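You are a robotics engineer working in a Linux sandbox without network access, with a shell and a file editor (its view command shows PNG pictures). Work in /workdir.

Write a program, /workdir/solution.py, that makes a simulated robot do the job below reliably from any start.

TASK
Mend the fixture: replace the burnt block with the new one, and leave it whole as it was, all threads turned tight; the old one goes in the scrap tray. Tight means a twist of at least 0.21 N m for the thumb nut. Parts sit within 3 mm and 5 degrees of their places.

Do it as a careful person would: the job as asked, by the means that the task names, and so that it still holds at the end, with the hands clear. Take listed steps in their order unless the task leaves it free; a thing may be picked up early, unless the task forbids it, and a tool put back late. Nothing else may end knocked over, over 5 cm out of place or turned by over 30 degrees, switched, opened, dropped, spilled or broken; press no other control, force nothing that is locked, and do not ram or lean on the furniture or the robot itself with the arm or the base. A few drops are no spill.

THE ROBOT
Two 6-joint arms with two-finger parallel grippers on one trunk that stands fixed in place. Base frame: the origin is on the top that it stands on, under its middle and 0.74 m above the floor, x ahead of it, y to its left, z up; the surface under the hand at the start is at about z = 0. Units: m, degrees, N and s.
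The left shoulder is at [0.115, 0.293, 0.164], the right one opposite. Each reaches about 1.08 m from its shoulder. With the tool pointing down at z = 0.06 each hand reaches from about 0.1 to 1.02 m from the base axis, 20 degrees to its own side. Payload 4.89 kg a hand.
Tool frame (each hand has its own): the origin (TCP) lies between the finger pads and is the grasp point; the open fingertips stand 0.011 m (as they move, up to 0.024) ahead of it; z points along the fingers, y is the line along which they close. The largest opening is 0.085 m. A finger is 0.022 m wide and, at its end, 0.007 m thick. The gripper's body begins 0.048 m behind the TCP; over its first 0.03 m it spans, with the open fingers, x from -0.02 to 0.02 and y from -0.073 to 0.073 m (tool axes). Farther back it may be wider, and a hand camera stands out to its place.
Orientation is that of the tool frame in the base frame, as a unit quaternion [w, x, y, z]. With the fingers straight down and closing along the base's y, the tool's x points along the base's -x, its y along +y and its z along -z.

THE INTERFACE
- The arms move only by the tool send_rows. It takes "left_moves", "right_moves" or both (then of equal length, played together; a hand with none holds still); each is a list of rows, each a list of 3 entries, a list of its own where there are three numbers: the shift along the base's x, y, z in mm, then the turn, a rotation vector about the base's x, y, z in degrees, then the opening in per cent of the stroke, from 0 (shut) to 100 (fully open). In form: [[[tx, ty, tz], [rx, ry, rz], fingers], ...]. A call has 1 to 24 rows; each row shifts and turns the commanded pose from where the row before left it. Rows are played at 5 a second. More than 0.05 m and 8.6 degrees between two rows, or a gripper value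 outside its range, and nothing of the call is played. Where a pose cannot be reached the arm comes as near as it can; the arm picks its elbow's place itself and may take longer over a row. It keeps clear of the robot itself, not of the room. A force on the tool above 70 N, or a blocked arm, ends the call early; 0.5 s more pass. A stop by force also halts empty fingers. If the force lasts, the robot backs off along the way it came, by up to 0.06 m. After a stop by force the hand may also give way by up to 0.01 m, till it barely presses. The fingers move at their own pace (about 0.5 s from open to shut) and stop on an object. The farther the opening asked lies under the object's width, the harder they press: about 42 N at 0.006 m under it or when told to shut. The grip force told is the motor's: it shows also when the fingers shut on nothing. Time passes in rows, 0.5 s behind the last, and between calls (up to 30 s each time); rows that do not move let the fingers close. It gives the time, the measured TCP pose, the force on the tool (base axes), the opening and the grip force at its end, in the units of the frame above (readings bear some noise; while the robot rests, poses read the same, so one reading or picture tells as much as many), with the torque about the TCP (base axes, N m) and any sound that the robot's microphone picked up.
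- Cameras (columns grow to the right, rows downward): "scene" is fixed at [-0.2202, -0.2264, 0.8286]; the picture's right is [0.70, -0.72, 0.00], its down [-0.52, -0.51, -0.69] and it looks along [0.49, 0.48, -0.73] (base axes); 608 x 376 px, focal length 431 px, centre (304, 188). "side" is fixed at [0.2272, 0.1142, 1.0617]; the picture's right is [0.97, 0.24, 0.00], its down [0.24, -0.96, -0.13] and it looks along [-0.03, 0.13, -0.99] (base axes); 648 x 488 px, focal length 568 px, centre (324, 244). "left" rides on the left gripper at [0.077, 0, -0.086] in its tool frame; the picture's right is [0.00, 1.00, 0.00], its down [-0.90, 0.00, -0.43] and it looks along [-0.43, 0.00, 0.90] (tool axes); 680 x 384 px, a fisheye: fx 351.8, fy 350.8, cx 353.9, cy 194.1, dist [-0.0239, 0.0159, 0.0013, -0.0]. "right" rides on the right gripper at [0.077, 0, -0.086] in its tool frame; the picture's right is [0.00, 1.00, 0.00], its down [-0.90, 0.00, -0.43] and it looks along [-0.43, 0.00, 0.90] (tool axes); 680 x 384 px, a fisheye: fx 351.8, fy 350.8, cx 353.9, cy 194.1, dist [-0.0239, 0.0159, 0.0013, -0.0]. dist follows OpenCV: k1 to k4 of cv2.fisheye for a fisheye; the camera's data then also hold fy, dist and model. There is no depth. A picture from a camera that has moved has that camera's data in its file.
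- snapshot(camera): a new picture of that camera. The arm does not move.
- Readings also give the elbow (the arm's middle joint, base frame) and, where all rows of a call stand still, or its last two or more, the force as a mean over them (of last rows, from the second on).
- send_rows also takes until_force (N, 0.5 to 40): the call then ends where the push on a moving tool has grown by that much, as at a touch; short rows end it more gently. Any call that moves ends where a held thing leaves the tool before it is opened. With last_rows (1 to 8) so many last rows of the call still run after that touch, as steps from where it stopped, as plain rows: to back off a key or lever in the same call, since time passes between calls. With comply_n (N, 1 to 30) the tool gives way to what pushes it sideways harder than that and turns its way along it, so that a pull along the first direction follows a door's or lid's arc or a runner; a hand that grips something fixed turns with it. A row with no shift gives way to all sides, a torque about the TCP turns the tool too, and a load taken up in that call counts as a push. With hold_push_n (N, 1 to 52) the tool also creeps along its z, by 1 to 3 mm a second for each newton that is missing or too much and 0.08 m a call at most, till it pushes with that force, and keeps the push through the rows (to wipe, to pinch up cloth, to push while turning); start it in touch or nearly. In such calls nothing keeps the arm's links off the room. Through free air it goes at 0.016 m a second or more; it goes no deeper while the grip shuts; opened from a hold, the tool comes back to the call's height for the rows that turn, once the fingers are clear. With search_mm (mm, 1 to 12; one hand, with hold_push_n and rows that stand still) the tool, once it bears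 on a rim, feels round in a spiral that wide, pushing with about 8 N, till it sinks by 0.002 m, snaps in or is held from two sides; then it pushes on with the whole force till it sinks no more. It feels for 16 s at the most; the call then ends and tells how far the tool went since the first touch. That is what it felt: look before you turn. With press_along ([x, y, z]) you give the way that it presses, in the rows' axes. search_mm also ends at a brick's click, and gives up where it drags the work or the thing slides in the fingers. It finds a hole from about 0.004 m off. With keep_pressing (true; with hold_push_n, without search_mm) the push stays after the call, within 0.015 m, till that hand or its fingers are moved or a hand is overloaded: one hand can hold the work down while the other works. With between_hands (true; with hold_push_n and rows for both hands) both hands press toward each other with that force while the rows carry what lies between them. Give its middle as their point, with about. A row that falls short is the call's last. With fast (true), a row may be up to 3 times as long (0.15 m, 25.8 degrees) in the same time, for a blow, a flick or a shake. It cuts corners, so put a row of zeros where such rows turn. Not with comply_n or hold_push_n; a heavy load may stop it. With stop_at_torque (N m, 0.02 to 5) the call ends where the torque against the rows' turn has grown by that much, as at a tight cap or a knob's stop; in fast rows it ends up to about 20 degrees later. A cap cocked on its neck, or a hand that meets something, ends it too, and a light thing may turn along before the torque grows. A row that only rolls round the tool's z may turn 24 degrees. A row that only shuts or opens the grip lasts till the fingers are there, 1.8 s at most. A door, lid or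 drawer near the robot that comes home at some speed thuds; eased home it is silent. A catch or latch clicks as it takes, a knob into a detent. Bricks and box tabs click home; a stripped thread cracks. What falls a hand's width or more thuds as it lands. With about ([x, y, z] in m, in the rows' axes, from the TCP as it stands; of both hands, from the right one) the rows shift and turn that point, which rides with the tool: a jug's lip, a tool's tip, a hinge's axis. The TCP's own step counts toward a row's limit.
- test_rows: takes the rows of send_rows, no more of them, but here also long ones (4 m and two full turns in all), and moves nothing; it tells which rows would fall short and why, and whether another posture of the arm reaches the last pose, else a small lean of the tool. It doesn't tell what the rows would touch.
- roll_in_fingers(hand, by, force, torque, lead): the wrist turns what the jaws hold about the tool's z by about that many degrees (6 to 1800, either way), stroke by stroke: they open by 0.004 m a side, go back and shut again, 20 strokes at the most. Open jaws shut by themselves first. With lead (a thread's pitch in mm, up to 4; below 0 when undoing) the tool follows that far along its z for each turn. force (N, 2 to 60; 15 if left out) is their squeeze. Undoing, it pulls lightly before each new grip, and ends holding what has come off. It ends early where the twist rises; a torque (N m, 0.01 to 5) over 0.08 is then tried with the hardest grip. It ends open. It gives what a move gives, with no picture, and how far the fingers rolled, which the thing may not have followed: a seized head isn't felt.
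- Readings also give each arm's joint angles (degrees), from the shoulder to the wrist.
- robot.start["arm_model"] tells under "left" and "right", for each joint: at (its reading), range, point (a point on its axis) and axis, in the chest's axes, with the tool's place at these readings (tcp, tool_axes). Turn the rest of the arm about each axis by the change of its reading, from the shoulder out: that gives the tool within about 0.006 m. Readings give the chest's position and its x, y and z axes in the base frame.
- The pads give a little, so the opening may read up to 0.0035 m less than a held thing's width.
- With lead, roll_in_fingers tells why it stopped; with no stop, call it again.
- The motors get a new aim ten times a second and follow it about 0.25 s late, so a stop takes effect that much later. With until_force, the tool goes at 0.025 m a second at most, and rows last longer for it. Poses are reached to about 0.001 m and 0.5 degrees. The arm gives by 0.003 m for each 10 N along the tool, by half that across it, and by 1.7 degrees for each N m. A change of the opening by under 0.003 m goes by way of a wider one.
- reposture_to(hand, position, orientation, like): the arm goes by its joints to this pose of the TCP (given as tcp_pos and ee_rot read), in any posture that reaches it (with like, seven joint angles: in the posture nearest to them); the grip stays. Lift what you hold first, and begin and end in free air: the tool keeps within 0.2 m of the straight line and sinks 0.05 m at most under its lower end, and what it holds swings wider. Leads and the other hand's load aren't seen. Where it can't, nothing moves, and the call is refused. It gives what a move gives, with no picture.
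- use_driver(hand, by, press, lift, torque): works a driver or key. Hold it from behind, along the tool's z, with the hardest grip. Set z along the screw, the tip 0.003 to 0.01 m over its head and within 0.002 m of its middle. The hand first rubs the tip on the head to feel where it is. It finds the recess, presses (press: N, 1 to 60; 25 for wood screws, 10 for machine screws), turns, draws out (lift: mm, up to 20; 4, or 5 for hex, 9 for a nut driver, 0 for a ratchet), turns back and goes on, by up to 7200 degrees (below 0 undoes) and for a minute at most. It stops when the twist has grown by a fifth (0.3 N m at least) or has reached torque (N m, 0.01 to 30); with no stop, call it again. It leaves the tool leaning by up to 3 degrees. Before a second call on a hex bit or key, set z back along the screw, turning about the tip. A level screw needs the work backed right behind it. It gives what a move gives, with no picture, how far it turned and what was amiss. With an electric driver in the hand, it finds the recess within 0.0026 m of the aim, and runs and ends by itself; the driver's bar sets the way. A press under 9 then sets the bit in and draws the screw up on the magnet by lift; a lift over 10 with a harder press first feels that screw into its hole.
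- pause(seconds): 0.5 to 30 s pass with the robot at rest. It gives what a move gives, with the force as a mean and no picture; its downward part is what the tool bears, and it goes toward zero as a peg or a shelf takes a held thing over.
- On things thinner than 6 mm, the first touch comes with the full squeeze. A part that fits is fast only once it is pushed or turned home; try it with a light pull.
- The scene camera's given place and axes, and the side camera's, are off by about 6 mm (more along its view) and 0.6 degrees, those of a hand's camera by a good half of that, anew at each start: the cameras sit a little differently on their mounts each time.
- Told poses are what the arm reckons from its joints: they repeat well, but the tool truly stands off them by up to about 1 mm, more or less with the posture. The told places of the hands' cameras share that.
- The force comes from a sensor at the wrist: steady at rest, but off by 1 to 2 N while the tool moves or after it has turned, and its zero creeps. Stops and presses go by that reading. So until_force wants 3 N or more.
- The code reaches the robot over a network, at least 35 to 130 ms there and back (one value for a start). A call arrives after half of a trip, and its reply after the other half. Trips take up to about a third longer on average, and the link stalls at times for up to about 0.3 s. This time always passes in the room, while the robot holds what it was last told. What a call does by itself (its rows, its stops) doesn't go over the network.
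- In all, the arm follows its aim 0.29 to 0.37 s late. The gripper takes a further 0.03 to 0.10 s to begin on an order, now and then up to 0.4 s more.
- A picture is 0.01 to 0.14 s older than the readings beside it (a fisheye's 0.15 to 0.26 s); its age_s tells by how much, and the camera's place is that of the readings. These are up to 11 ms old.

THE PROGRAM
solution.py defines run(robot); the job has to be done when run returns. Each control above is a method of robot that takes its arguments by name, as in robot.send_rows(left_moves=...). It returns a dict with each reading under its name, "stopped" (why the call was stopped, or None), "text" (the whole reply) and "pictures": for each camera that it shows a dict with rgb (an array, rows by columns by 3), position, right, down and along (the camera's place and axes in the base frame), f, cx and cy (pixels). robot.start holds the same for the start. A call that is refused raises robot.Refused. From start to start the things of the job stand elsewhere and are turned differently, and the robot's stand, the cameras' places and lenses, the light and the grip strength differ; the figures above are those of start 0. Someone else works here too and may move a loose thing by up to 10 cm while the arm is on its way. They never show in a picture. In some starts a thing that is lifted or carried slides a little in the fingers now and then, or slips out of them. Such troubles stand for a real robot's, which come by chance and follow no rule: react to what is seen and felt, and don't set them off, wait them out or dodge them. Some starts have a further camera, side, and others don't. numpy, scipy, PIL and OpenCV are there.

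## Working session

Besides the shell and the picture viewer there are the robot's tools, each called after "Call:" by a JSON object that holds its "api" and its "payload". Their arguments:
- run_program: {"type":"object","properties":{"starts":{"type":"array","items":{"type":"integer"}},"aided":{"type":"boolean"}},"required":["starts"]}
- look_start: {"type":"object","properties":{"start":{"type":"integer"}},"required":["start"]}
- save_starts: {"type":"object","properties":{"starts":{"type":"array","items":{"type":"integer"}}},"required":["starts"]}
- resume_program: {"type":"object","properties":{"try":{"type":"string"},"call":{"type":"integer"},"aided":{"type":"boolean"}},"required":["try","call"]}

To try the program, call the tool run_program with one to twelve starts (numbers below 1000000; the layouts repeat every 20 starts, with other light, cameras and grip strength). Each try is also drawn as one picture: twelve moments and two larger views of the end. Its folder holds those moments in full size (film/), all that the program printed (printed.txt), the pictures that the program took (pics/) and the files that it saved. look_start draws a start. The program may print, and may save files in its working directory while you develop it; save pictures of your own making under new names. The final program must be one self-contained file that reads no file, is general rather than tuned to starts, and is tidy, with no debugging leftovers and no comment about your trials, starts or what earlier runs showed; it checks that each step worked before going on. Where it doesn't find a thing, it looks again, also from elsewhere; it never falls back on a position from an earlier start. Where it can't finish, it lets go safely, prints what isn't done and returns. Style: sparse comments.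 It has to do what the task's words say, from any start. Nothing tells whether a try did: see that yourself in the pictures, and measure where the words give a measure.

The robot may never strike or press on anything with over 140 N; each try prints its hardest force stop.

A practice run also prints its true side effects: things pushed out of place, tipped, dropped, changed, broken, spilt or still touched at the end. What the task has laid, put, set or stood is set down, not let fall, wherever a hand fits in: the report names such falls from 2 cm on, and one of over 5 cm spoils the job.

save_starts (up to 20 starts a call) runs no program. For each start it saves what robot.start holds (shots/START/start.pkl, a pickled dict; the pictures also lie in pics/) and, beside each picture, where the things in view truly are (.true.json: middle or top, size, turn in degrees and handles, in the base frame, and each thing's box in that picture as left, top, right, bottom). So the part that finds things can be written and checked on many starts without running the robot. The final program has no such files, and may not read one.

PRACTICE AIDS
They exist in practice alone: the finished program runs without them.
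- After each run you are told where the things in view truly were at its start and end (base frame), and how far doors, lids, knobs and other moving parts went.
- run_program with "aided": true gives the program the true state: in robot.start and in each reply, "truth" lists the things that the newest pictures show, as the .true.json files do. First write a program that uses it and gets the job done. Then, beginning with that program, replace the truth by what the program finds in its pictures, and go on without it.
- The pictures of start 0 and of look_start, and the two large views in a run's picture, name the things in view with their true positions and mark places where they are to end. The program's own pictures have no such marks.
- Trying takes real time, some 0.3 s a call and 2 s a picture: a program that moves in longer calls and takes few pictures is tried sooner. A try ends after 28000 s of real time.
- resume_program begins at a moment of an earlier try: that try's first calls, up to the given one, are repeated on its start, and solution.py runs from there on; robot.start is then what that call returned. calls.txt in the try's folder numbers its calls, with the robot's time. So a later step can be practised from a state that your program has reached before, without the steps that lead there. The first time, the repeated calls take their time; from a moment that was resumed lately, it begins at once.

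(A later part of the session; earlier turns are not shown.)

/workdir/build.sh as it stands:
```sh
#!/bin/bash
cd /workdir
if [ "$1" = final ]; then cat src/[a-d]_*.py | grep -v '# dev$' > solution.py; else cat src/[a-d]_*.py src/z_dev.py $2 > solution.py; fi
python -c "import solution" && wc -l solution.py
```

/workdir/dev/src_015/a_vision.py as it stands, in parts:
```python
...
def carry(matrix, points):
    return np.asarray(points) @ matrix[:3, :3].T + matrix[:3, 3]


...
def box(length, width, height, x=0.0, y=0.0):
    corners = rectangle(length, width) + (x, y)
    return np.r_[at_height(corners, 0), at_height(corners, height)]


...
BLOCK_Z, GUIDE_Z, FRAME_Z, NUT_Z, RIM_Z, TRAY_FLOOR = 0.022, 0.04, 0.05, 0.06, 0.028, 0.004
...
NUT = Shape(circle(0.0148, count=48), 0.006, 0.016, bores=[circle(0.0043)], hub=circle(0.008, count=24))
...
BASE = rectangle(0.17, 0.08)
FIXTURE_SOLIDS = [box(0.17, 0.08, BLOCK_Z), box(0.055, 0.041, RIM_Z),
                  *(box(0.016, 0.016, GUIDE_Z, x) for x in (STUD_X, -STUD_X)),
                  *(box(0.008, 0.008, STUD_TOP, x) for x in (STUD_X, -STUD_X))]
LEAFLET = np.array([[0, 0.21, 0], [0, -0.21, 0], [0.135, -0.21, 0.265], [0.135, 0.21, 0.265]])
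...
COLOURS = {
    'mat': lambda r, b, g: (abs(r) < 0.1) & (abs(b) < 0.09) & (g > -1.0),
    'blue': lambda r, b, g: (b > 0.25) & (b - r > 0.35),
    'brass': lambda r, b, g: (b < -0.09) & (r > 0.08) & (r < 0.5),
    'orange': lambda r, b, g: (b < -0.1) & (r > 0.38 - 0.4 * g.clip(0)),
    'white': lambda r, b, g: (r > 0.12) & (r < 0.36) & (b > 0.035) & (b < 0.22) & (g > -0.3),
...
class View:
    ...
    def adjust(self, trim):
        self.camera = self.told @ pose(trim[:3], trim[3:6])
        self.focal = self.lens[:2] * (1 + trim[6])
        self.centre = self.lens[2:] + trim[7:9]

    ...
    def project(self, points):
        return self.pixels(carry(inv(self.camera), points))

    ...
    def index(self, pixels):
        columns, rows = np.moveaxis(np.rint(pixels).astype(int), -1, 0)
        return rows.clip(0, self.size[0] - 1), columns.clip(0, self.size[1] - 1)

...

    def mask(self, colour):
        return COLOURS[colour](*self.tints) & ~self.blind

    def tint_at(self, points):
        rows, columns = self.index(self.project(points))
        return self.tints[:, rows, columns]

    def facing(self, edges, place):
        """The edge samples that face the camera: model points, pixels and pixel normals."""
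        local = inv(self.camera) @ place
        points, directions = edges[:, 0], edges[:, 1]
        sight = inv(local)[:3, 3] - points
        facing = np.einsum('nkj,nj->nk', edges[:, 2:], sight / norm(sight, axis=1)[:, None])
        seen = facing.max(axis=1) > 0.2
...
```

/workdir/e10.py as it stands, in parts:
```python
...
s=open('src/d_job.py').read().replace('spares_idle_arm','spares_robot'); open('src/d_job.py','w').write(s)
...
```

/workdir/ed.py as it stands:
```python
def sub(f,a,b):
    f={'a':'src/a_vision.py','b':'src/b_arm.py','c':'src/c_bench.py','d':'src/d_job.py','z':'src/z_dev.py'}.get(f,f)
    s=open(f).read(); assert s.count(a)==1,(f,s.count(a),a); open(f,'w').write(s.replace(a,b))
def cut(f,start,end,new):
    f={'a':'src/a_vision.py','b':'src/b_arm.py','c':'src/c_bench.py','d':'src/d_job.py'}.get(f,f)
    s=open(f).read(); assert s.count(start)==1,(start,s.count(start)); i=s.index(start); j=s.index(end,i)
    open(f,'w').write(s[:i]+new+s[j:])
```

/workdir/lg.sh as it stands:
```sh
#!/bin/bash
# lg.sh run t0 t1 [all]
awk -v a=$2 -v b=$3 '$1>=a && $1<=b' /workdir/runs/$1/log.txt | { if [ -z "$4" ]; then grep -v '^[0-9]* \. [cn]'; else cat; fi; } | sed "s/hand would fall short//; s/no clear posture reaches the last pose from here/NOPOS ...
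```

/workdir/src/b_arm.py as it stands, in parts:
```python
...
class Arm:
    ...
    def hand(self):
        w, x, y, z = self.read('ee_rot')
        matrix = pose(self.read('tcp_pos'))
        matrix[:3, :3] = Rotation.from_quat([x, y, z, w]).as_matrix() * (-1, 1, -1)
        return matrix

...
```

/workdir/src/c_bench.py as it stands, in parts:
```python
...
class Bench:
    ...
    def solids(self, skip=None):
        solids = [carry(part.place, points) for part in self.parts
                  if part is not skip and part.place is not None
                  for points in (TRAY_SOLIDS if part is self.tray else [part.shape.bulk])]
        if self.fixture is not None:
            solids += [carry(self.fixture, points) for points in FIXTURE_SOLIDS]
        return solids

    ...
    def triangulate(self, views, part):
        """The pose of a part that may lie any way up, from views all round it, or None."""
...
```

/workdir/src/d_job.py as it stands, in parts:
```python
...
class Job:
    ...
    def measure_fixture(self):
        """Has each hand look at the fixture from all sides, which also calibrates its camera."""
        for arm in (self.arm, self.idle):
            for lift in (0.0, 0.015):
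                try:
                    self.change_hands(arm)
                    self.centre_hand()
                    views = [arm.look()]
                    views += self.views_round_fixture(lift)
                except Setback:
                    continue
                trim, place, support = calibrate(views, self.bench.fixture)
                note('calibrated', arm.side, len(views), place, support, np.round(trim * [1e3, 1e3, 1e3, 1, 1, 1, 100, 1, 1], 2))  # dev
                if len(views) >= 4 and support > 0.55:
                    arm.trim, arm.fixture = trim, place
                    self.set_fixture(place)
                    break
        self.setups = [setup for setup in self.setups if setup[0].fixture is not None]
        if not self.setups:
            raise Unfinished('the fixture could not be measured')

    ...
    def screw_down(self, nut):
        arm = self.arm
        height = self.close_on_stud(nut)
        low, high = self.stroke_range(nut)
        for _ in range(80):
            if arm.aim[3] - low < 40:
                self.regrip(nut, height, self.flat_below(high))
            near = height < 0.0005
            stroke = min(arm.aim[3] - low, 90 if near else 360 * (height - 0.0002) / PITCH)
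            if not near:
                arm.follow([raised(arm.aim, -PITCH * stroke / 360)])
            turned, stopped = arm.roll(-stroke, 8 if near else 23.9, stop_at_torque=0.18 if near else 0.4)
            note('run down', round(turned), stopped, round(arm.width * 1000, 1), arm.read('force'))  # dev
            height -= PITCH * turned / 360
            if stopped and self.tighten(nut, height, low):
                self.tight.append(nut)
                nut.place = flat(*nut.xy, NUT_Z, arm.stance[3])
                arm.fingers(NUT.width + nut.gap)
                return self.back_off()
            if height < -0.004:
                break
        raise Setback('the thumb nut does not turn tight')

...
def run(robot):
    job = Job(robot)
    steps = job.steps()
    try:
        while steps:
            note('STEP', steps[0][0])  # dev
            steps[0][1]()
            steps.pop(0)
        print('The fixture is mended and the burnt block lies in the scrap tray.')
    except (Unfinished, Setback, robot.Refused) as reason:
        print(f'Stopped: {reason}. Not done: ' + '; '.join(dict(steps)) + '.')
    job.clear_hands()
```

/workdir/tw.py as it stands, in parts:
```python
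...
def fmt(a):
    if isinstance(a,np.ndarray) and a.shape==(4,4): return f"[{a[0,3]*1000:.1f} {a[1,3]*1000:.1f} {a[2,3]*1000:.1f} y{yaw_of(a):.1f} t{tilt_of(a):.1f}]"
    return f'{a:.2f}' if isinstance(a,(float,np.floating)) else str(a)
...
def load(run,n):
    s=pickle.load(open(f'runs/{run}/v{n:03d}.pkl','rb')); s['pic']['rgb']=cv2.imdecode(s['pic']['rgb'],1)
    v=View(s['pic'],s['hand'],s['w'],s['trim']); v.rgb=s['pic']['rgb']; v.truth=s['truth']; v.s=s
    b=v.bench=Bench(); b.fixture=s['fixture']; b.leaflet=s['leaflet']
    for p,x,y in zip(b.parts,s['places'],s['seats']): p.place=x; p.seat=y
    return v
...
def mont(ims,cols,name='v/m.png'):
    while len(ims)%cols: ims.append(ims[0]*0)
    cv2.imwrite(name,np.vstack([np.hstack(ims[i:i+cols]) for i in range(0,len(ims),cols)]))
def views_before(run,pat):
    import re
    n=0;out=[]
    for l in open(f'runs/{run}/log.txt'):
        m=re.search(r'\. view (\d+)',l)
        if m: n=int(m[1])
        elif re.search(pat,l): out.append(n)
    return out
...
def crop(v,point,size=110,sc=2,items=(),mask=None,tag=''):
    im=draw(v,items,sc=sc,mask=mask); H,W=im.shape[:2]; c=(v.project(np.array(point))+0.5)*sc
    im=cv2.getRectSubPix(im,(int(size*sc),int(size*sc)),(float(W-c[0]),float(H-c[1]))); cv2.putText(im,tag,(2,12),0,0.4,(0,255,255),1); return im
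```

```bash
cd /workdir && grep -E "run down|tighten [0-9]|borne" runs/022_start119/log.txt | awk '{ if ($2=="tighten") printf "%s ", $4; else if ($2=="borne") print " => " $3; else if ($2=="run") printf "[rd %s %s] ", $4, $5; }' | head -9; grep "stop_at_torque" runs/022_start119/log.txt | head -8 | cut -c1-190
```

```text
[rd 135 False] [rd 301 True] 0.03 0.03 0.06 0.07 0.08 0.10 0.08 0.09 0.07 0.11 0.13 0.13  => 0.05
[rd 248 True] 0.05 0.04 0.06 0.07 0.06 0.09 0.08 0.12 0.09 0.12 0.11 0.12  => 0.04
[rd 279 True] 0.01 0.04 0.03 0.06 0.04 0.08 0.06 0.10 0.10 0.08 0.12 0.10  => 0.06
[rd 262 True] 0.02 0.01 0.06 0.05 0.06 0.06 0.10 0.10 0.12 0.12 0.10 0.13  => 0.04
[rd 265 True] 0.07 0.05 0.09 0.07 0.11 0.11 0.10 0.13 0.13 0.13 0.14 0.13  => 0.06
[rd 270 True] 0.06 0.06 0.05 0.07 0.06 0.08 0.12 0.09 0.10 0.11 0.11 0.12  => 0.07
[rd 141 True] 0.19 0.27 0.35  => 0.33
[rd 135 False] [rd 263 True] 0.03 0.03 0.04 0.04 0.08 0.07 0.08 0.09 0.09 0.11 0.10 0.12  => 0.03
[rd 209 True] 0.03 0.05 0.05 0.05 0.10 0.09 0.10 0.10 0.11 0.09 0.12 0.13  => 0.05
506 . c322 r {'stop_at_torque': 0.4} [339.8 258.6 93.1] j 57.00 147.30 F [-0.5, 3.0, -6.1] Tz 0.29 w 27.50 g 38.60 
518 . c327 r {'stop_at_torque': 0.4} [339.8 257.7 91.8] j 57.00 133.30 F [-4.1, -0.7, -6.7] Tz 0.36 w 27.50 g 39.60 stopped in row 14 (right hand): the torque grew by the amount asked; the c
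588 . c386 r {'stop_at_torque': 0.4} [339.8 257.8 91.8] j 57.10 114.40 F [-3.6, -0.1, -7.8] Tz 0.34 w 27.50 g 39.00 stopped in row 12 (right hand): the torque grew by the amount asked; the c
669 . c455 r {'stop_at_torque': 0.4} [339.8 257.7 90.4] j 57.00 126.50 F [-3.7, -0.9, -7.5] Tz 0.32 w 27.50 g 38.50 stopped in row 13 (right hand): the torque grew by the amount asked; the c
739 . c514 r {'stop_at_torque': 0.4} [339.7 257.7 90.1] j 57.10 121.00 F [-3.6, -0.8, -6.8] Tz 0.34 w 27.50 g 38.50 stopped in row 13 (right hand): the torque grew by the amount asked; the c
809 . c573 r {'stop_at_torque': 0.4} [340.1 257.6 88.5] j 56.90 118.50 F [-3.3, -0.4, -7.5] Tz 0.34 w 27.50 g 38.40 stopped in row 13 (right hand): the torque grew by the amount asked; the c
925 . c672 r {'stop_at_torque': 0.4} [339.7 258.3 88.6] j 57.10 121.60 F [-3.8, -0.4, -7.4] Tz 0.36 w 27.50 g 38.50 stopped in row 13 (right hand): the torque grew by the amount asked; the c
1004 . c741 r {'stop_at_torque': 0.4} [339.7 258.2 87.2] j 57.10 -4.40 F [-2.4, -3.0, -1.5] Tz -0.43 w 28.10 g 38.30 stopped in row 9 (right hand): the torque grew by the amount asked; the c
```

```bash
cd /workdir && python - <<'EOF'
from ed import *
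sub('d','stop_at_torque=0.18 if near else 0.4)','stop_at_torque=0.18 if near else 0.8)')
EOF
grep -E "STEP|hold [a-z]|set_down|all round|locate|change|left the tool" runs/022_start106/log.txt | cut -c1-130 | sed -n 12,90p
```

```text
177 STEP lay the second thumb nut aside
180 locate second thumb nut [291.2 -7.1 60.0 y89.9 t0.0]
188 hold second thumb nut [-0.5 0.0 -27.1 y-0.0 t0.2] [27. 0. 0.] 27.50
252 . c151 r {'until_force': 4} [291.2 -7.4 94.2] j 44.40 -162.80 F [-0.3, -0.3, -0.3] Tz 0.04 w 27.50 g 43.70 stopped in row 3 (r
275 . c160 r {'until_force': 4} [ 288.9 -104.8 26.5] j 33.70 -10.90 F [0.0, -0.1, 0.8] Tz 0.01 w 27.50 g 44.00 stopped in row 15 (
275 set_down second thumb nut True -0.80 [44. 0. 0.]
278 locate second thumb nut [289.9 -103.9 0.0 y44.7 t0.0]
278 STEP lay the nest frame aside
282 locate nest frame [291.3 50.9 50.0 y89.9 t0.0]
287 hold nest frame [0.0 0.0 -22.8 y-0.0 t0.0] [90. 0. 0.] 50.00
296 . c177 r {'until_force': 4} [189.9 50.4 22.8] j 58.60 -31.50 F [0.2, -0.4, 1.4] Tz 0.03 w 50.00 g 43.60 stopped in row 13 (rig
296 set_down nest frame True 0.00 [90. 0. -0.]
300 locate nest frame [190.6 50.2 -0.0 y89.8 t0.0]
300 STEP lay the first thumb nut aside
300 STEP lay the second thumb nut aside
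300 STEP lay the guide plate aside
302 locate guide plate [291.3 50.9 40.0 y89.9 t0.0]
307 hold guide plate [-0.1 -0.0 -22.9 y0.0 t0.2] [90. 0. 0.] 50.00
318 . c193 r {'until_force': 4} [360.3 235.7 23.2] j 54.70 -35.00 F [0.1, 0.5, -0.3] Tz 0.01 w 50.00 g 44.00 stopped in row 14 (ri
318 set_down guide plate True 0.30 [90. 0. -0.]
322 locate guide plate [361.1 235.3 0.1 y89.8 t0.0]
322 STEP scrap the burnt block
324 locate burnt block [291.3 50.9 22.0 y89.9 t0.0]
331 hold burnt block [-0.4 0.0 -32.0 y0.0 t0.2] [90. 0. 0.] 29.90
337 locate scrap tray [181.4 -157.2 -0.1 y-79.0 t0.0]
343 . c214 r {'until_force': 4} [ 181.7 -156.2 36. ] j 37.70 -18.20 F [0.1, 0.0, 0.6] Tz -0.01 w 29.90 g 43.70 stopped in row 13 (
343 set_down burnt block True 0.00 [56. 0. 0.]
346 locate burnt block [182.2 -157.2 4.0 y56.2 t0.0]
348 locate scrap tray [181.4 -159.5 -0.1 y-79.0 t0.0]
348 STEP find the pocket's key
352 STEP fit the new block
358 locate new block [388.7 -142.2 0.0 y19.7 t0.0]
363 hold new block [-0.3 0.0 -32.3 y-0.0 t0.3] [20. 0. 0.] 29.90
375 . c239 r {'until_force': 7} [291.1 49.6 57.1] j 49.00 138.90 F [0.0, 0.2, 0.5] Tz -0.02 w 29.90 g 43.70 stopped in row 3 (righ
382 locate new block [291.7 50.8 21.3 y-90.1 t0.3]
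382 STEP fit the guide plate
386 locate guide plate [361.0 235.1 0.1 y89.8 t0.0]
392 hold guide plate [0.3 0.0 -22.4 y-0.0 t0.0] [90. 0. 0.] 50.00
401 . c258 r {'until_force': 4} [290.9 51.2 94. ] j 49.10 -40.60 F [0.2, -0.2, 0.1] Tz 0.00 w 50.00 g 43.70 stopped in row 8 (righ
408 . c261 r {'until_force': 7} [290.2 50.9 62.7] j 49.10 -41.00 F [0.2, -0.4, -0.3] Tz 0.01 w 50.00 g 43.70 stopped in row 3 (rig
411 locate guide plate [290.9 51.5 39.9 y90.2 t0.1]
411 STEP fit the nest frame
414 locate nest frame [190.7 49.9 -0.1 y89.8 t0.0]
419 hold nest frame [0.3 -0.0 -23.0 y0.0 t0.3] [90. 0. 0.] 50.00
423 . c276 r  [240.9 50.2 106.8] j 53.70 -35.90 F [0.2, 0.0, -0.2] Tz 0.01 w 32.00 g 0.10 stopped in row 10 (right hand): the held
440 all round nest frame 4 [193.6 50.3 -2.0 y92.5 t0.9]
456 all round nest frame 4 [193.9 50.1 -0.6 y93.2 t0.6]
472 hold nest frame [-0.4 -0.0 -23.8 y0.0 t0.2] [93. 0. 0.] 50.00
483 . c316 r {'until_force': 7} [290.6 51.3 73.7] j 49.20 -40.60 F [0.1, 0.0, 0.0] Tz 0.01 w 50.00 g 43.90 stopped in row 11 (righ
486 locate nest frame [291.8 50.4 50.9 y89.6 t0.3]
486 STEP tighten the first thumb nut
489 locate first thumb nut [385.9 112.1 0.0 y53.0 t0.0]
496 hold first thumb nut [-0.0 -0.0 -26.6 y-0.0 t0.3] [53. 0. 0.] 27.50
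499 . c332 r  [384.1 111.9 109.5] j 46.20 -6.80 F [-0.5, -0.1, -0.5] Tz -0.01 w 11.20 g 0.10 stopped in row 7 (right hand): the he
516 all round first thumb nut 4 [353.8 103.8 16.2 y41.0 t179.7]
531 hold first thumb nut [0.2 0.1 -8.7 y83.0 t179.5] [-0. 0. 0.] 29.60
545 . c405 r {'until_force': 4} [353.2 104.2 24.8] j 47.90 48.00 F [-0.1, 0.2, 1.3] Tz 0.01 w 29.60 g 43.70 stopped in row 15 (rig
549 change left (0.4, 0.1, 0.6)
574 all round first thumb nut 4 [352.2 103.6 15.8 y46.3 t179.5]
584 . c432 l {'until_force': 6} [352.5 103. 38.1] j 28.80 -159.10 F [0.4, 0.2, 0.8] Tz 0.01 w 43.50 g 0.10 stopped in row 7 (left 
599 all round first thumb nut 4 None
608 locate first thumb nut [352.1 103.3 -5.5 y46.3 t0.4]
612 all round first thumb nut 0 None
637 all round first thumb nut 4 [352.3 103.6 16.5 y66.0 t179.3]
654 hold first thumb nut [-0.3 0.0 -8.4 y14.5 t179.6] [10. -1. 0.] 29.90
664 . c502 l {'until_force': 4} [333.5 203.1 24. ] j -16.10 25.20 F [0.1, -0.1, 0.4] Tz -0.01 w 29.90 g 43.50 stopped in row 13 (l
664 set_down first thumb nut True -0.20 [61. 0. 62.]
681 all round first thumb nut 4 [316.8 168.1 16.4 y160.8 t179.4]
694 hold first thumb nut [1.5 -0.0 -13.9 y-166.5 t155.7] [-94. 0. -25.] 27.50
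709 . c528 l {'until_force': 4} [320.5 246. 22.3] j -38.00 29.40 F [0.1, 0.6, -0.1] Tz 0.00 w 27.50 g 44.00 stopped in row 14 (lef
709 set_down first thumb nut True -1.40 [88. 0. 62.]
726 all round first thumb nut 4 [320.3 233.9 13.8 y59.1 t90.0]
741 hold first thumb nut [9.8 0.0 -17.4 y-28.0 t90.2] [87. 0. 0.] 27.50
750 . c553 l {'until_force': 4} [323.2 241.4 20.4] j -31.00 26.10 F [0.0, -0.2, 0.9] Tz 0.02 w 27.50 g 43.90 stopped in row 13 (le
750 set_down first thumb nut True 0.10 [77. 0. 62.]
767 all round first thumb nut 4 None
775 locate first thumb nut [321.3 232.1 0.0 y49.1 t0.0]
779 all round first thumb nut 0 None
805 all round first thumb nut 4 None
```

```bash
cd /workdir && ./lg.sh 022_start106 750 880 "" 150 | grep -v "variant\|try [snbg]"; ./lg.sh 022_start106 531 546 all 190 | cut -d' ' -f3- | sed 's/short by.*degrees//' | sort | uniq -c | sort -rn | head
```

```text
750 set_down first thumb nut True 0.10 [77. 0. 62.]
758 . view 80
761 . view 81
764 . view 82
767 . view 83
767 fits [(341, 54), (342, 55), (342, 54), (342, 55), (342, 56), (342, 55), (342, 55), (343, 55), (346, 58), (359, 76), (359, 76), (366, 71), (367, 71
767 lump [324. 234. 12.] [332.4 233.7 6.4 y11.6 t69.2] 0.40 0.81
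767 all round first thumb nut 4 None
775 . view 84
775 try first thumb nut [320.8 230.9 3.5 y49.1 t28.1] [320.9 236.9 4.1 y49.1 t28.1] 0.63
775 try first thumb nut [321.5 232.0 0.0 y169.9 t0.0] [321.3 232.1 0.0 y169.9 t0.0] 1.00
775 locate first thumb nut [321.3 232.1 0.0 y49.1 t0.0]
778 . view 85
779 all round first thumb nut 0 None
790 . view 86
796 . view 87
799 . view 88
802 . view 89
805 . view 90
805 fits [(88, 39), (100, 137), (100, 137), (100, 136), (100, 135), (102, 135), (102, 99), (102, 99), (102, 99), (102, 99), (102, 100), (103, 75), (10
805 lump [304. 201. 52.] [310.4 220.8 18.8 y-108.2 t32.7] 0.33 0.83
805 fits [(93, 130), (99, 116), (99, 116), (101, 70), (101, 70), (101, 70), (101, 70), (101, 70), (101, 70), (101, 70), (101, 70), (101, 70), (105, 49
805 lump [296. 201. 72.] [302.6 210.1 36.3 y-100.6 t11.0] 0.31 0.63
805 all round first thumb nut 4 None
818 . view 91
818 try first thumb nut [287.6 61.4 61.2 y98.5 t0.0] [283.6 60.5 64.0 y98.5 t0.3] 0.36
818 try first thumb nut [290.1 107.6 60.0 y90.0 t0.0] [292.2 113.0 59.7 y90.0 t0.1] 0.00
818 try first thumb nut [321.8 233.3 0.0 y66.2 t0.0] [321.4 232.9 0.0 y66.2 t0.0] 1.00
818 locate first thumb nut [321.4 232.9 0.0 y98.5 t0.0]
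821 . view 92
821 try first thumb nut [321.4 232.9 0.0 y98.5 t0.0] [321.1 232.2 0.0 y98.5 t0.0] 1.00
821 locate first thumb nut [321.1 232.2 0.0 y98.5 t0.0]
824 . view 93
829 . view 94
832 . view 95
836 . view 96
839 . view 97
839 fits [(192, 54), (208, 143), (208, 143), (208, 143), (208, 143), (209, 142), (209, 146), (226, 127), (227, 74), (264, 110), (264, 110), (274, 106)
839 lump [322. 236. 8.] [321.3 232.1 -0.1 y166.4 t0.3] 0.87 0.85
839 all round first thumb nut 4 [321.3 232.1 -0.1 y166.4 t0.3]
854 hold first thumb nut [0.1 -0.0 -27.0 y0.0 t0.1] [-14. 0. 0.] 27.50
859 . view 98
859 slide first thumb nut [0.1 -0.0 -27.0 y0.0 t0.1] -0.88 1.13 0.81
864 lowered first thumb nut False 0.50 [-0.2 0.1 0.5 0.1 0.1 0.1] [0.2, -0.2, 0.4]
869 . view 99
869 try first thumb nut [290.1 107.6 67.0 y-0.0 t0.0] [289.9 107.9 68.0 y-0.0 t0.1] 1.00
869 locate first thumb nut [289.9 107.9 68.0 y-0.0 t0.1]
874 hold first thumb nut [0.2 -0.0 -26.8 y0.0 t0.1] [-45. 0. 0.] 27.50
877 run down 135 False 27.50 [2.4, 0.2, -0.3]
      8 noreach right : row 6, 7, 8, 9, 10 (row 6:  meet the robot's body; ; NOPOST; it does with the tool tu
      7 noreach right : row 5, 6, 7, 8, 9 (row 5: joint 3 at its end (1 is at the shoulder); ; NOPOST)
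      7 noreach right : row 3, 4, 5, 6, 7 (row 3: joint 3 at its end (1 is at the shoulder); ; NOPOST)
      6 noreach right : row 4, 5, 6, 7, 8, 9, 10 (row 4: joint 6 at its end (1 is at the shoulder); ; NOPOST; it does wi
      3 noreach right : row 5, 6, 7, 8, 9 (row 5: joint 3 at its end (1 is at the shoulder); ; NOPOST; it does with the
      3 noreach right : row 3, 4, 5, 6, 7 (row 3: joint 3 at its end (1 is at the shoulder); ; NOPOST; it does with the
      2 noreach right : row 5, 6, 7, 8, 9, 10, 11 (row 5: joint 6 at its end (1 is at the shoulder); ; another posture of the arm reaches the last pose)
      2 noreach right : row 5, 6, 7, 8, 9 (row 5:  meet the robot's body; ; another posture of the arm reaches the last pose)
      2 noreach right : row 5, 6, 7 (row 5: joint 3 at its end (1 is at the shoulder); ; NOPOST; it does with the tool tu
      2 noreach right : row 4, 5, 6, 7, 8, 9, 10 (row 4: joint 6 at its end (1 is at the shoulder); ; NOPOST; it does wit
```

```bash
cd /workdir && grep -B14 "599 all round" runs/022_start106/log.txt | grep -v "\. c" | cut -c1-150 | tail -5; grep "\. view" runs/022_start106/log.txt | awk '$1>585 && $1<600'; cat > t16.py <<'EOF'
from tw import *
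ims=[]
ns=views_before('022_start106','599 all round')[0]
for grp,p in (((80,81,82,83),(0.321,0.232,0.01)),(range(ns-3,ns+1),(0.352,0.1035,0.008))):
  for n in grp:
    v=load('022_start106',n); ims.append(crop(v,p,110,2.8,mask=v.mask('brass'),tag=str(n)))
mont(ims,4)
EOF
python t16.py; cat t10.py
```

```text
599 variant [346.6 96.2 12.2 y-92.2 t127.5] -27.43 0.43
599 variant [357.2 110.1 -0.8 y17.4 t51.3] 0.00 0.50
599 variant [357.2 110.1 -0.8 y-162.5 t51.2] -3.00 0.49
599 lump [352. 107. 4.] [357.2 110.1 -0.8 y17.4 t51.3] 0.50 0.88
599 all round first thumb nut 4 None
590 . view 61
593 . view 62
596 . view 63
599 . view 64
from tw import *
from multiprocessing import Pool
D=drops()
def one(i):
    run,idx,first,n,t=D[i]
    vs=[load(run,first+j) for j in range(1,n+1)]; b=vs[0].bench; p=b.parts[idx]
    ts=[x for x in vs[-1].truth if x['name']==t['name']]
    t=min(ts,key=lambda x:norm(np.subtract(x['centre'],t['centre']))) if ts else t
    t0=time.time(); notes=[]
    import tw; tw.note=lambda *a: notes.append(a)
    place=b.triangulate(vs,p)
    lumps=' '.join(f'({a[3]:.2f},{a[4]:.2f})' for a in notes if a[0]=='  lump'); var=' '.join(f'{a[2]:.0f}' for a in notes[-5:-1] if 'variant' in a[0])
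    if place is None: return i,None,f"{i} {p.name[:5]} t{t['tilt']} NONE {lumps}"
    c=carry(place,(0,0,p.shape.height/2)); e=(c-t['centre'])*1000
    dt=tilt_of(place)-t['tilt']
    if p.shape.length>0.1: dt=min(tilt_of(place),180-tilt_of(place))-min(t['tilt'],180-t['tilt'])
    bad='BAD' if norm(e)>3 or abs(dt)>7 else ''
    return i,place,f"{i} {p.name[:5]} t{t['tilt']} e{e.round(0)} dt{dt:.0f} [{var}] {lumps} {time.time()-t0:.0f}s {bad}"
if __name__=='__main__':
    ids=[int(a) for a in sys.argv[1:]] or [i for i,d in enumerate(D) if d[3]>=3]
    R=Pool(2).map(one,ids,1)
    for r in R: print(r[2])
    pickle.dump({r[0]:r[1] for r in R},open('dev/tri.pkl','wb'))
```

View /workdir/v/m.png

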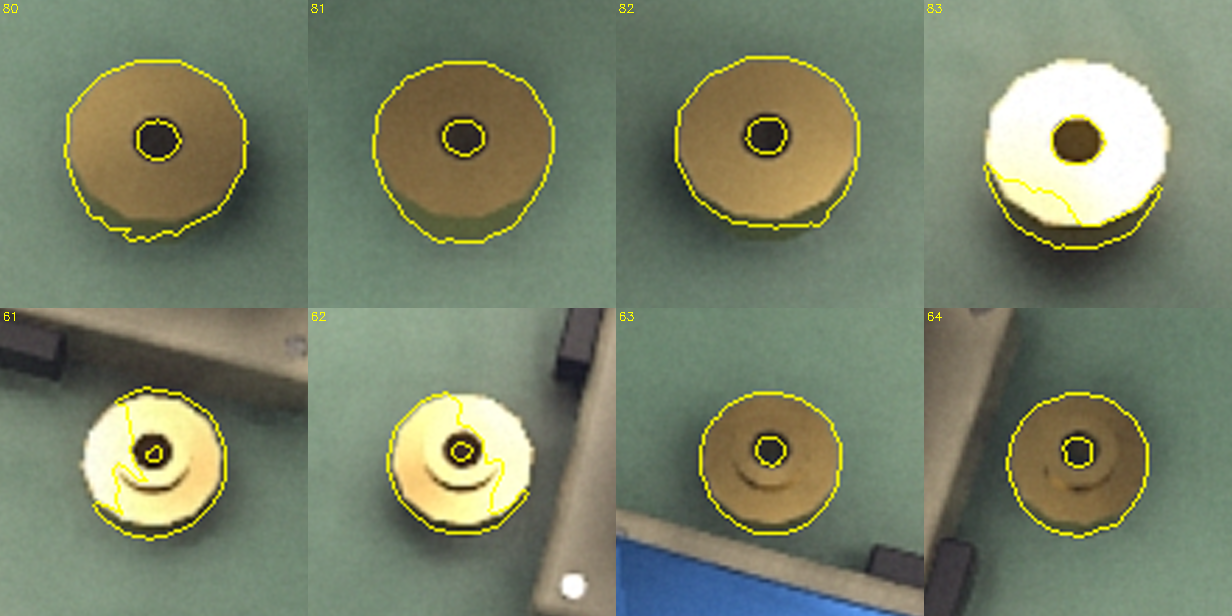

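```bash
cd /workdir && cat > t19.py <<'EOF'
from tw import *
import os,re
from multiprocessing import Pool
def one(run):
    out=[]; tot=0
    cal=views_before(run,'calibrated')
    if len(cal)<2: return run,0,[]
    last=load(run,cal[1]+1); fx=last.bench.fixture
    ns=list(range(cal[0]+1,cal[1]+1))+views_before(run,r'locate .*nut \[')
    for n in ns:
        v=load(run,n)
        if n<=cal[1]: v.adjust(last.s['trim']); places=[fx@p.seat for p in v.bench.nuts]
        else:
            try: places=[min((p.place for p in v.bench.nuts),key=lambda p:norm(p[:2,3]-v.hand[:2,3]))]
            except Exception: continue
        for p in places:
            spots=v.index(v.project(carry(p,NUT.face))); ok=~v.blind[spots]
            if ok.mean()<0.9: continue
            tot+=1; m=v.mask('brass')[spots]
            if m.mean()<0.8: out.append((n,round(m.mean(),2),np.median(v.rgb[spots][~m],0).astype(int).tolist()))
    return run,tot,out
if __name__=='__main__':
    runs=[r for r in sorted(os.listdir('runs')) if r[:3] in ('010','014','015','016','021','022') and os.path.exists(f'runs/{r}/log.txt')]
    for run,tot,out in Pool(2).map(one,runs,1):
        if out: print(run,tot,len(out),' '.join(f'{n}:{s}{c}' for n,s,c in out[:4]))
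EOF
python t19.py
```

```text
010_start0 24 2 13:0.5[230, 226, 216] 13:0.14[235, 230, 196]
010_start1 24 1 13:0.57[255, 255, 253]
010_start11 24 1 13:0.61[231, 231, 200]
010_start15 18 1 13:0.54[255, 253, 248]
010_start16 28 2 13:0.43[255, 255, 253] 13:0.0[255, 255, 238]
010_start2 26 3 13:0.5[255, 255, 252] 13:0.0[255, 255, 219] 64:0.0[91, 111, 99]
010_start7 24 6 21:0.32[254, 254, 252] 22:0.79[106, 121, 125] 22:0.61[142, 168, 148] 23:0.75[93, 105, 89]
010_start8 24 1 13:0.64[214, 220, 198]
014_start20 23 3 13:0.57[255, 255, 254] 14:0.61[58, 52, 46] 108:0.32[69, 89, 86]
014_start24 24 1 13:0.61[255, 254, 236]
014_start31 24 1 13:0.64[255, 254, 227]
014_start39 24 1 13:0.79[255, 244, 200]
015_start25 18 1 13:0.46[255, 255, 225]
015_start26 19 1 13:0.54[239, 238, 228]
015_start32 17 1 13:0.64[245, 246, 243]
015_start56 17 1 13:0.68[254, 255, 226]
016_start29 26 1 13:0.54[255, 254, 255]
016_start30 26 1 13:0.68[254, 254, 227]
016_start33 25 2 13:0.5[255, 255, 238] 47:0.75[81, 64, 52]
021_start100 24 1 15:0.79[69, 61, 52]
021_start101 24 3 13:0.64[217, 222, 214] 13:0.0[217, 222, 215] 18:0.71[255, 254, 206]
021_start102 26 2 41:0.0[78, 97, 90] 42:0.0[68, 85, 79]
021_start103 25 2 13:0.68[252, 255, 240] 42:0.0[84, 107, 104]
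021_start104 24 2 13:0.57[238, 245, 234] 13:0.0[236, 241, 205]
021_start105 24 1 13:0.57[243, 242, 215]
021_start107 24 1 13:0.68[255, 255, 217]
022_start106 30 7 13:0.75[206, 207, 175] 13:0.0[202, 204, 198] 18:0.75[225, 227, 187] 84:0.54[119, 138, 119]
022_start108 24 1 13:0.79[245, 246, 209]
022_start109 24 2 13:0.39[238, 232, 234] 13:0.32[238, 233, 194]
022_start112 22 1 13:0.64[254, 254, 233]
022_start113 24 2 50:0.79[65, 52, 42] 51:0.79[60, 49, 39]
022_start116 24 1 13:0.71[255, 255, 209]
022_start117 23 3 13:0.5[255, 255, 252] 13:0.0[255, 255, 251] 18:0.71[253, 252, 210]
022_start118 24 1 13:0.61[255, 255, 255]
022_start119 24 1 13:0.43[255, 255, 249]
```

```bash
cd /workdir && (timeout 500 python t10.py > /tmp/before.txt); cat > e14.py <<'EOF'
from ed import *
cut('a','    def mask(self, colour):','    def tint_at(','''    def mask(self, colour):
        mask = COLOURS[colour](*self.tints)
        return (mask | self.glare_on(mask) if colour == 'brass' else mask) & ~self.blind

    def glare_on(self, mask):
        """The overexposed patches whose rims lie largely on this mask."""
        light = self.tints[2]
        labels, count = ndimage.label((light > max(light.max() - 0.12, 0.25)) & ~mask)
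        rims = ndimage.maximum_filter(labels, 3)[labels == 0]
        inside = np.bincount(rims, mask[labels == 0] - 0.25, count + 1) > 0
        return (labels > 0) & inside[labels]

''')
EOF
python e14.py; python t16.py; cat > t20.py <<'EOF'
from tw import *
for grp in ((80,81,82,83),(61,62,63,64),(94,95,96,97)):
    vs=[load('022_start106',n) for n in grp]; b=vs[0].bench; print(fmt(b.triangulate(vs,b.nuts[0])))
EOF
python t20.py; grep -c . /tmp/before.txt; grep "BAD\|NONE" /tmp/before.txt
```

```text
None
[352.2 103.4 15.7 y22.9 t179.7]
[321.3 232.1 -0.1 y-73.1 t0.5]
75
```

View /workdir/v/m.png

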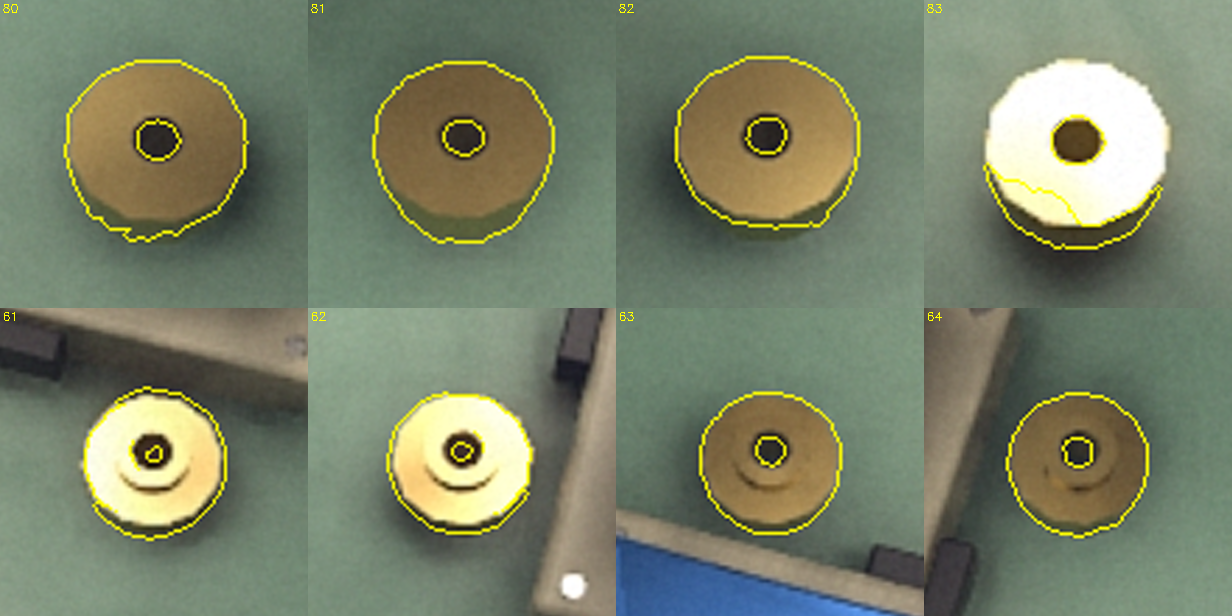

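```bash
cd /workdir && (timeout 400 python t10.py > /tmp/after.txt); grep "BAD\|NONE" /tmp/after.txt; python t19.py | cut -c1-130 | grep "\[2"
```

```text
010_start0 24 1 13:0.14[235, 230, 196]
010_start16 28 1 13:0.0[255, 255, 238]
010_start2 26 2 13:0.0[255, 255, 219] 64:0.0[91, 111, 99]
010_start7 24 5 21:0.32[254, 254, 252] 22:0.79[106, 121, 125] 22:0.61[142, 168, 148] 23:0.75[93, 105, 89]
021_start101 24 1 13:0.0[217, 222, 215]
021_start104 24 1 13:0.0[236, 241, 205]
022_start106 30 5 13:0.0[202, 204, 198] 84:0.54[119, 138, 119] 91:0.25[177, 130, 124] 101:0.0[94, 113, 98]
022_start117 23 1 13:0.0[255, 255, 251]
```

```bash
cd /workdir && cat > e14.py <<'EOF'
from ed import *
cut('a','    def glare_on(self, mask):','    def tint_at(','''    def glare_on(self, mask):
        """The small overexposed patches that border on this mask."""
        light = self.tints[2]
        labels, count = ndimage.label((light > max(light.max() - 0.12, 0.25)) & ~mask)
        rims = ndimage.maximum_filter(labels, 9)[labels == 0]
        borders = np.bincount(rims, mask[labels == 0] - 0.1, count + 1) > 0
        return (borders & (np.bincount(labels.ravel()) < 6000))[labels]

''')
EOF
python e14.py; python t20.py; (timeout 400 python t10.py > /tmp/after.txt); grep "BAD\|NONE" /tmp/after.txt; python t19.py | cut -c1-130 | grep "\[2"
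```

```text
[321.3 232.0 -0.1 y-22.0 t0.8]
[352.2 103.4 15.7 y22.9 t179.7]
[321.3 232.1 -0.1 y-73.1 t0.5]
010_start16 28 1 13:0.0[255, 255, 238]
021_start104 24 1 13:0.0[236, 241, 205]
022_start117 23 1 13:0.0[255, 255, 251]
```

```bash
cd /workdir && ./lg.sh 022_start106 574 586 all 170 | grep -v "noreach\|try\|variant\|fits"; cat > t16.py <<'EOF'
from tw import *
ims=[]
for n in (61,62,63,64):
    v=load('022_start106',n); im=v.rgb[...,::-1].copy()
    for s in v.bench.solids():
        cv2.polylines(im,[cv2.convexHull(np.rint(v.project(s)).astype(np.int32))],True,(0,0,255),1)
    ims.append(im[::-1,::-1])
mont(ims,2)
EOF
python t16.py
```

```text
574 . c427 l  [354. 103.1 127.8] j 29.20 -145.90 F [3.8, 0.5, -0.9] Tz -0.20 w 85.20 g 0.10 
574 . view 60
574 lump [353. 104. 0.] [352.2 103.6 15.8 y46.3 t179.5] 0.89 0.82
574 all round first thumb nut 4 [352.2 103.6 15.8 y46.3 t179.5]
582 . c430 l  [353.5 103. 50.9] j 28.80 -159.10 F [3.7, 0.4, -0.3] Tz -0.21 w 85.20 g 0.00 
583 . c431 l  [353.5 103. 50.8] j 28.80 -159.10 F [3.6, 0.5, -0.7] Tz -0.21 w 43.50 g 0.00 
584 . c432 l {'uf': 6} [352.5 103. 38.1] j 28.80 -159.10 F [0.4, 0.2, 0.8] Tz 0.01 w 43.50 g 0.10  7 (left hand): the force on the tool changed by as much as was asked
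```

View /workdir/v/m.png

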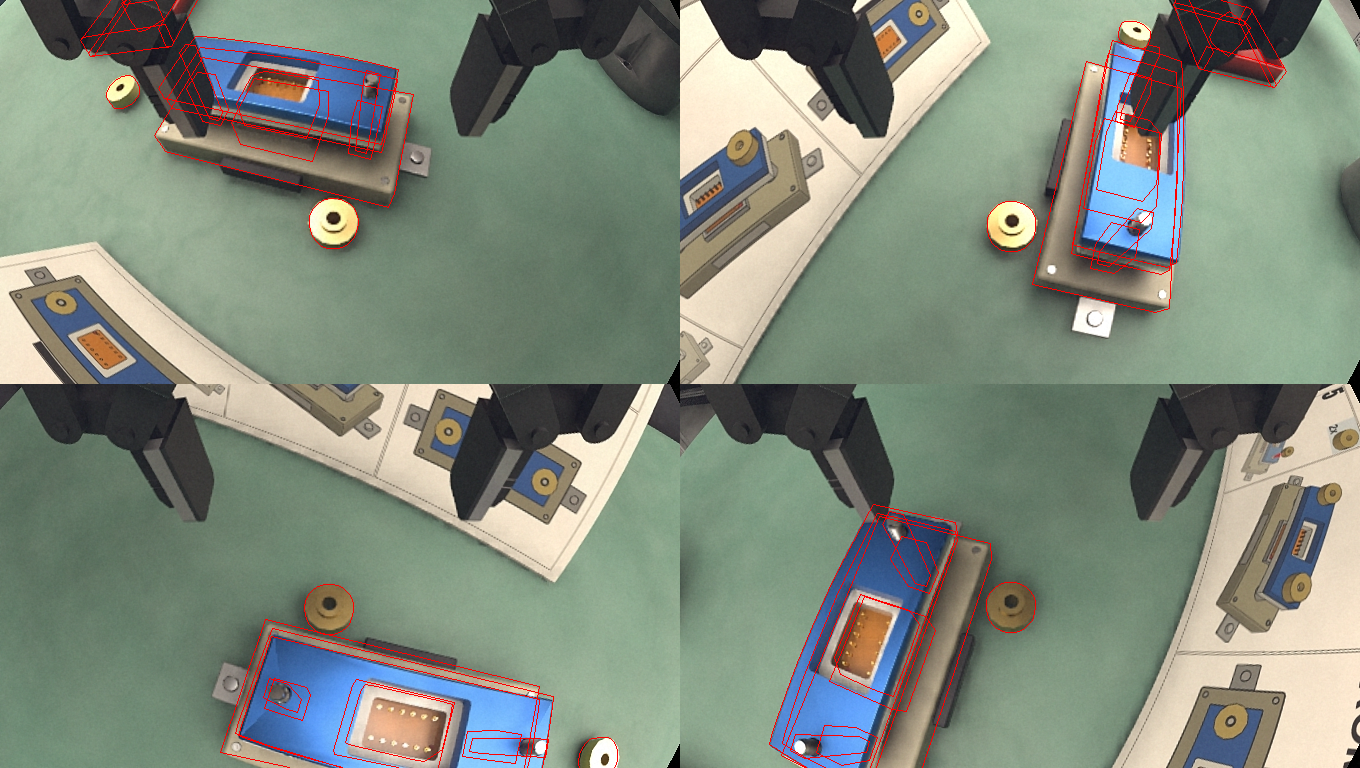

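```bash
cd /workdir && python - <<'EOF'
from ed import *
sub('a','''FIXTURE_SOLIDS = [box(0.17, 0.08, BLOCK_Z), box(0.055, 0.041, RIM_Z),
''','''FIXTURE_SOLIDS = [box(0.17, 0.08, BLOCK_Z), box(0.055, 0.041, RIM_Z),
                  box(0.05, 0.094, 0.017), box(0.21, 0.022, 0.006),
''')
EOF
cat > t16.py <<'EOF'
from tw import *
ims=[]
for n in (61,62,63,64):
    v=load('022_start106',n); im=cv2.resize(v.rgb[...,::-1].copy(),None,fx=2,fy=2)
    for s in FIXTURE_SOLIDS[2:4]:
        cv2.polylines(im,[np.rint(2*v.project(carry(v.bench.fixture,s[4:]))).astype(np.int32)],True,(0,0,255),1)
    c=2*v.project(np.array([0.31,0.08,0.01]))
    ims.append(cv2.getRectSubPix(im,(560,460),tuple(map(float,c)))[::-1,::-1])
mont(ims,2)
EOF
python t16.py
```

```text
(no output)
```

View /workdir/v/m.png

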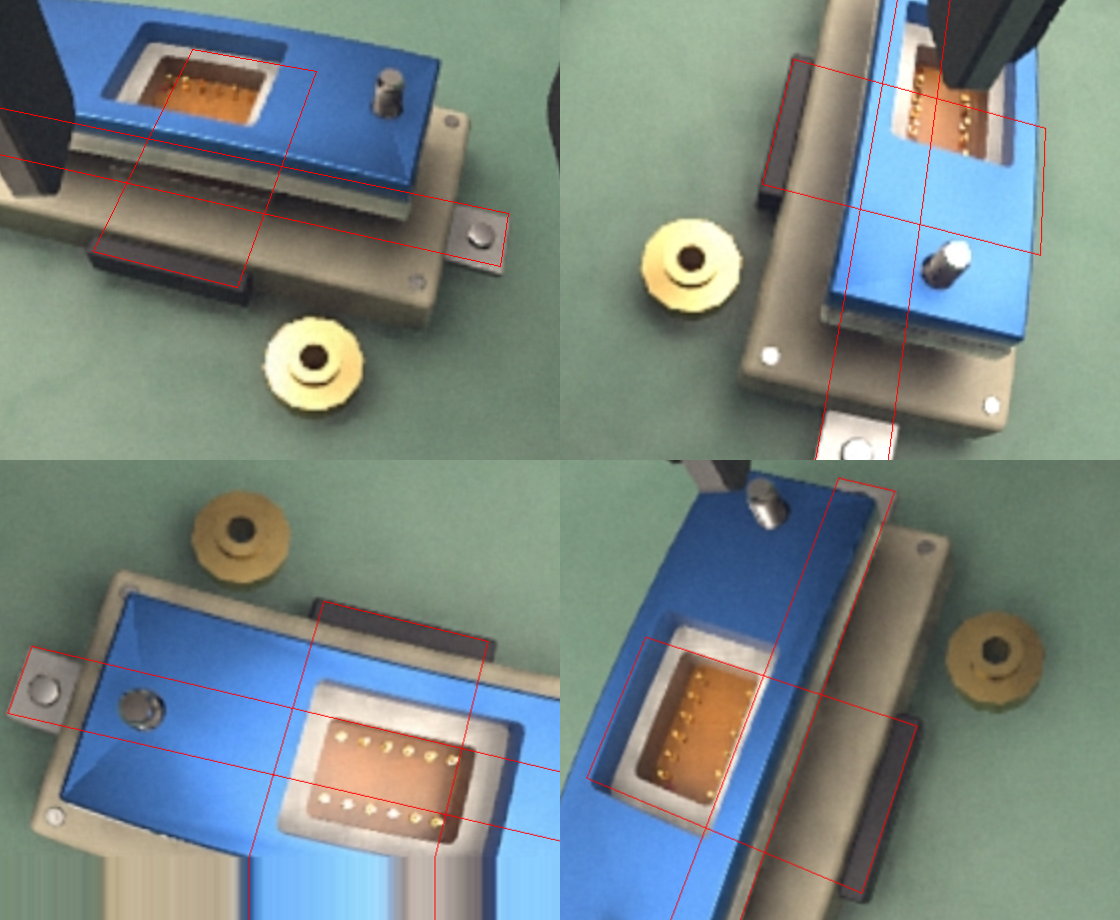

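```bash
cd /workdir && python - <<'EOF'
from ed import *
sub('a','box(0.05, 0.094, 0.017), box(0.21, 0.022, 0.006)','box(0.054, 0.096, 0.017), box(0.21, 0.024, 0.006)')
sub('d','except (Unfinished, Setback, robot.Refused) as reason:','except Exception as reason:')
EOF
./build.sh dev
```

```text
1912 solution.py
```

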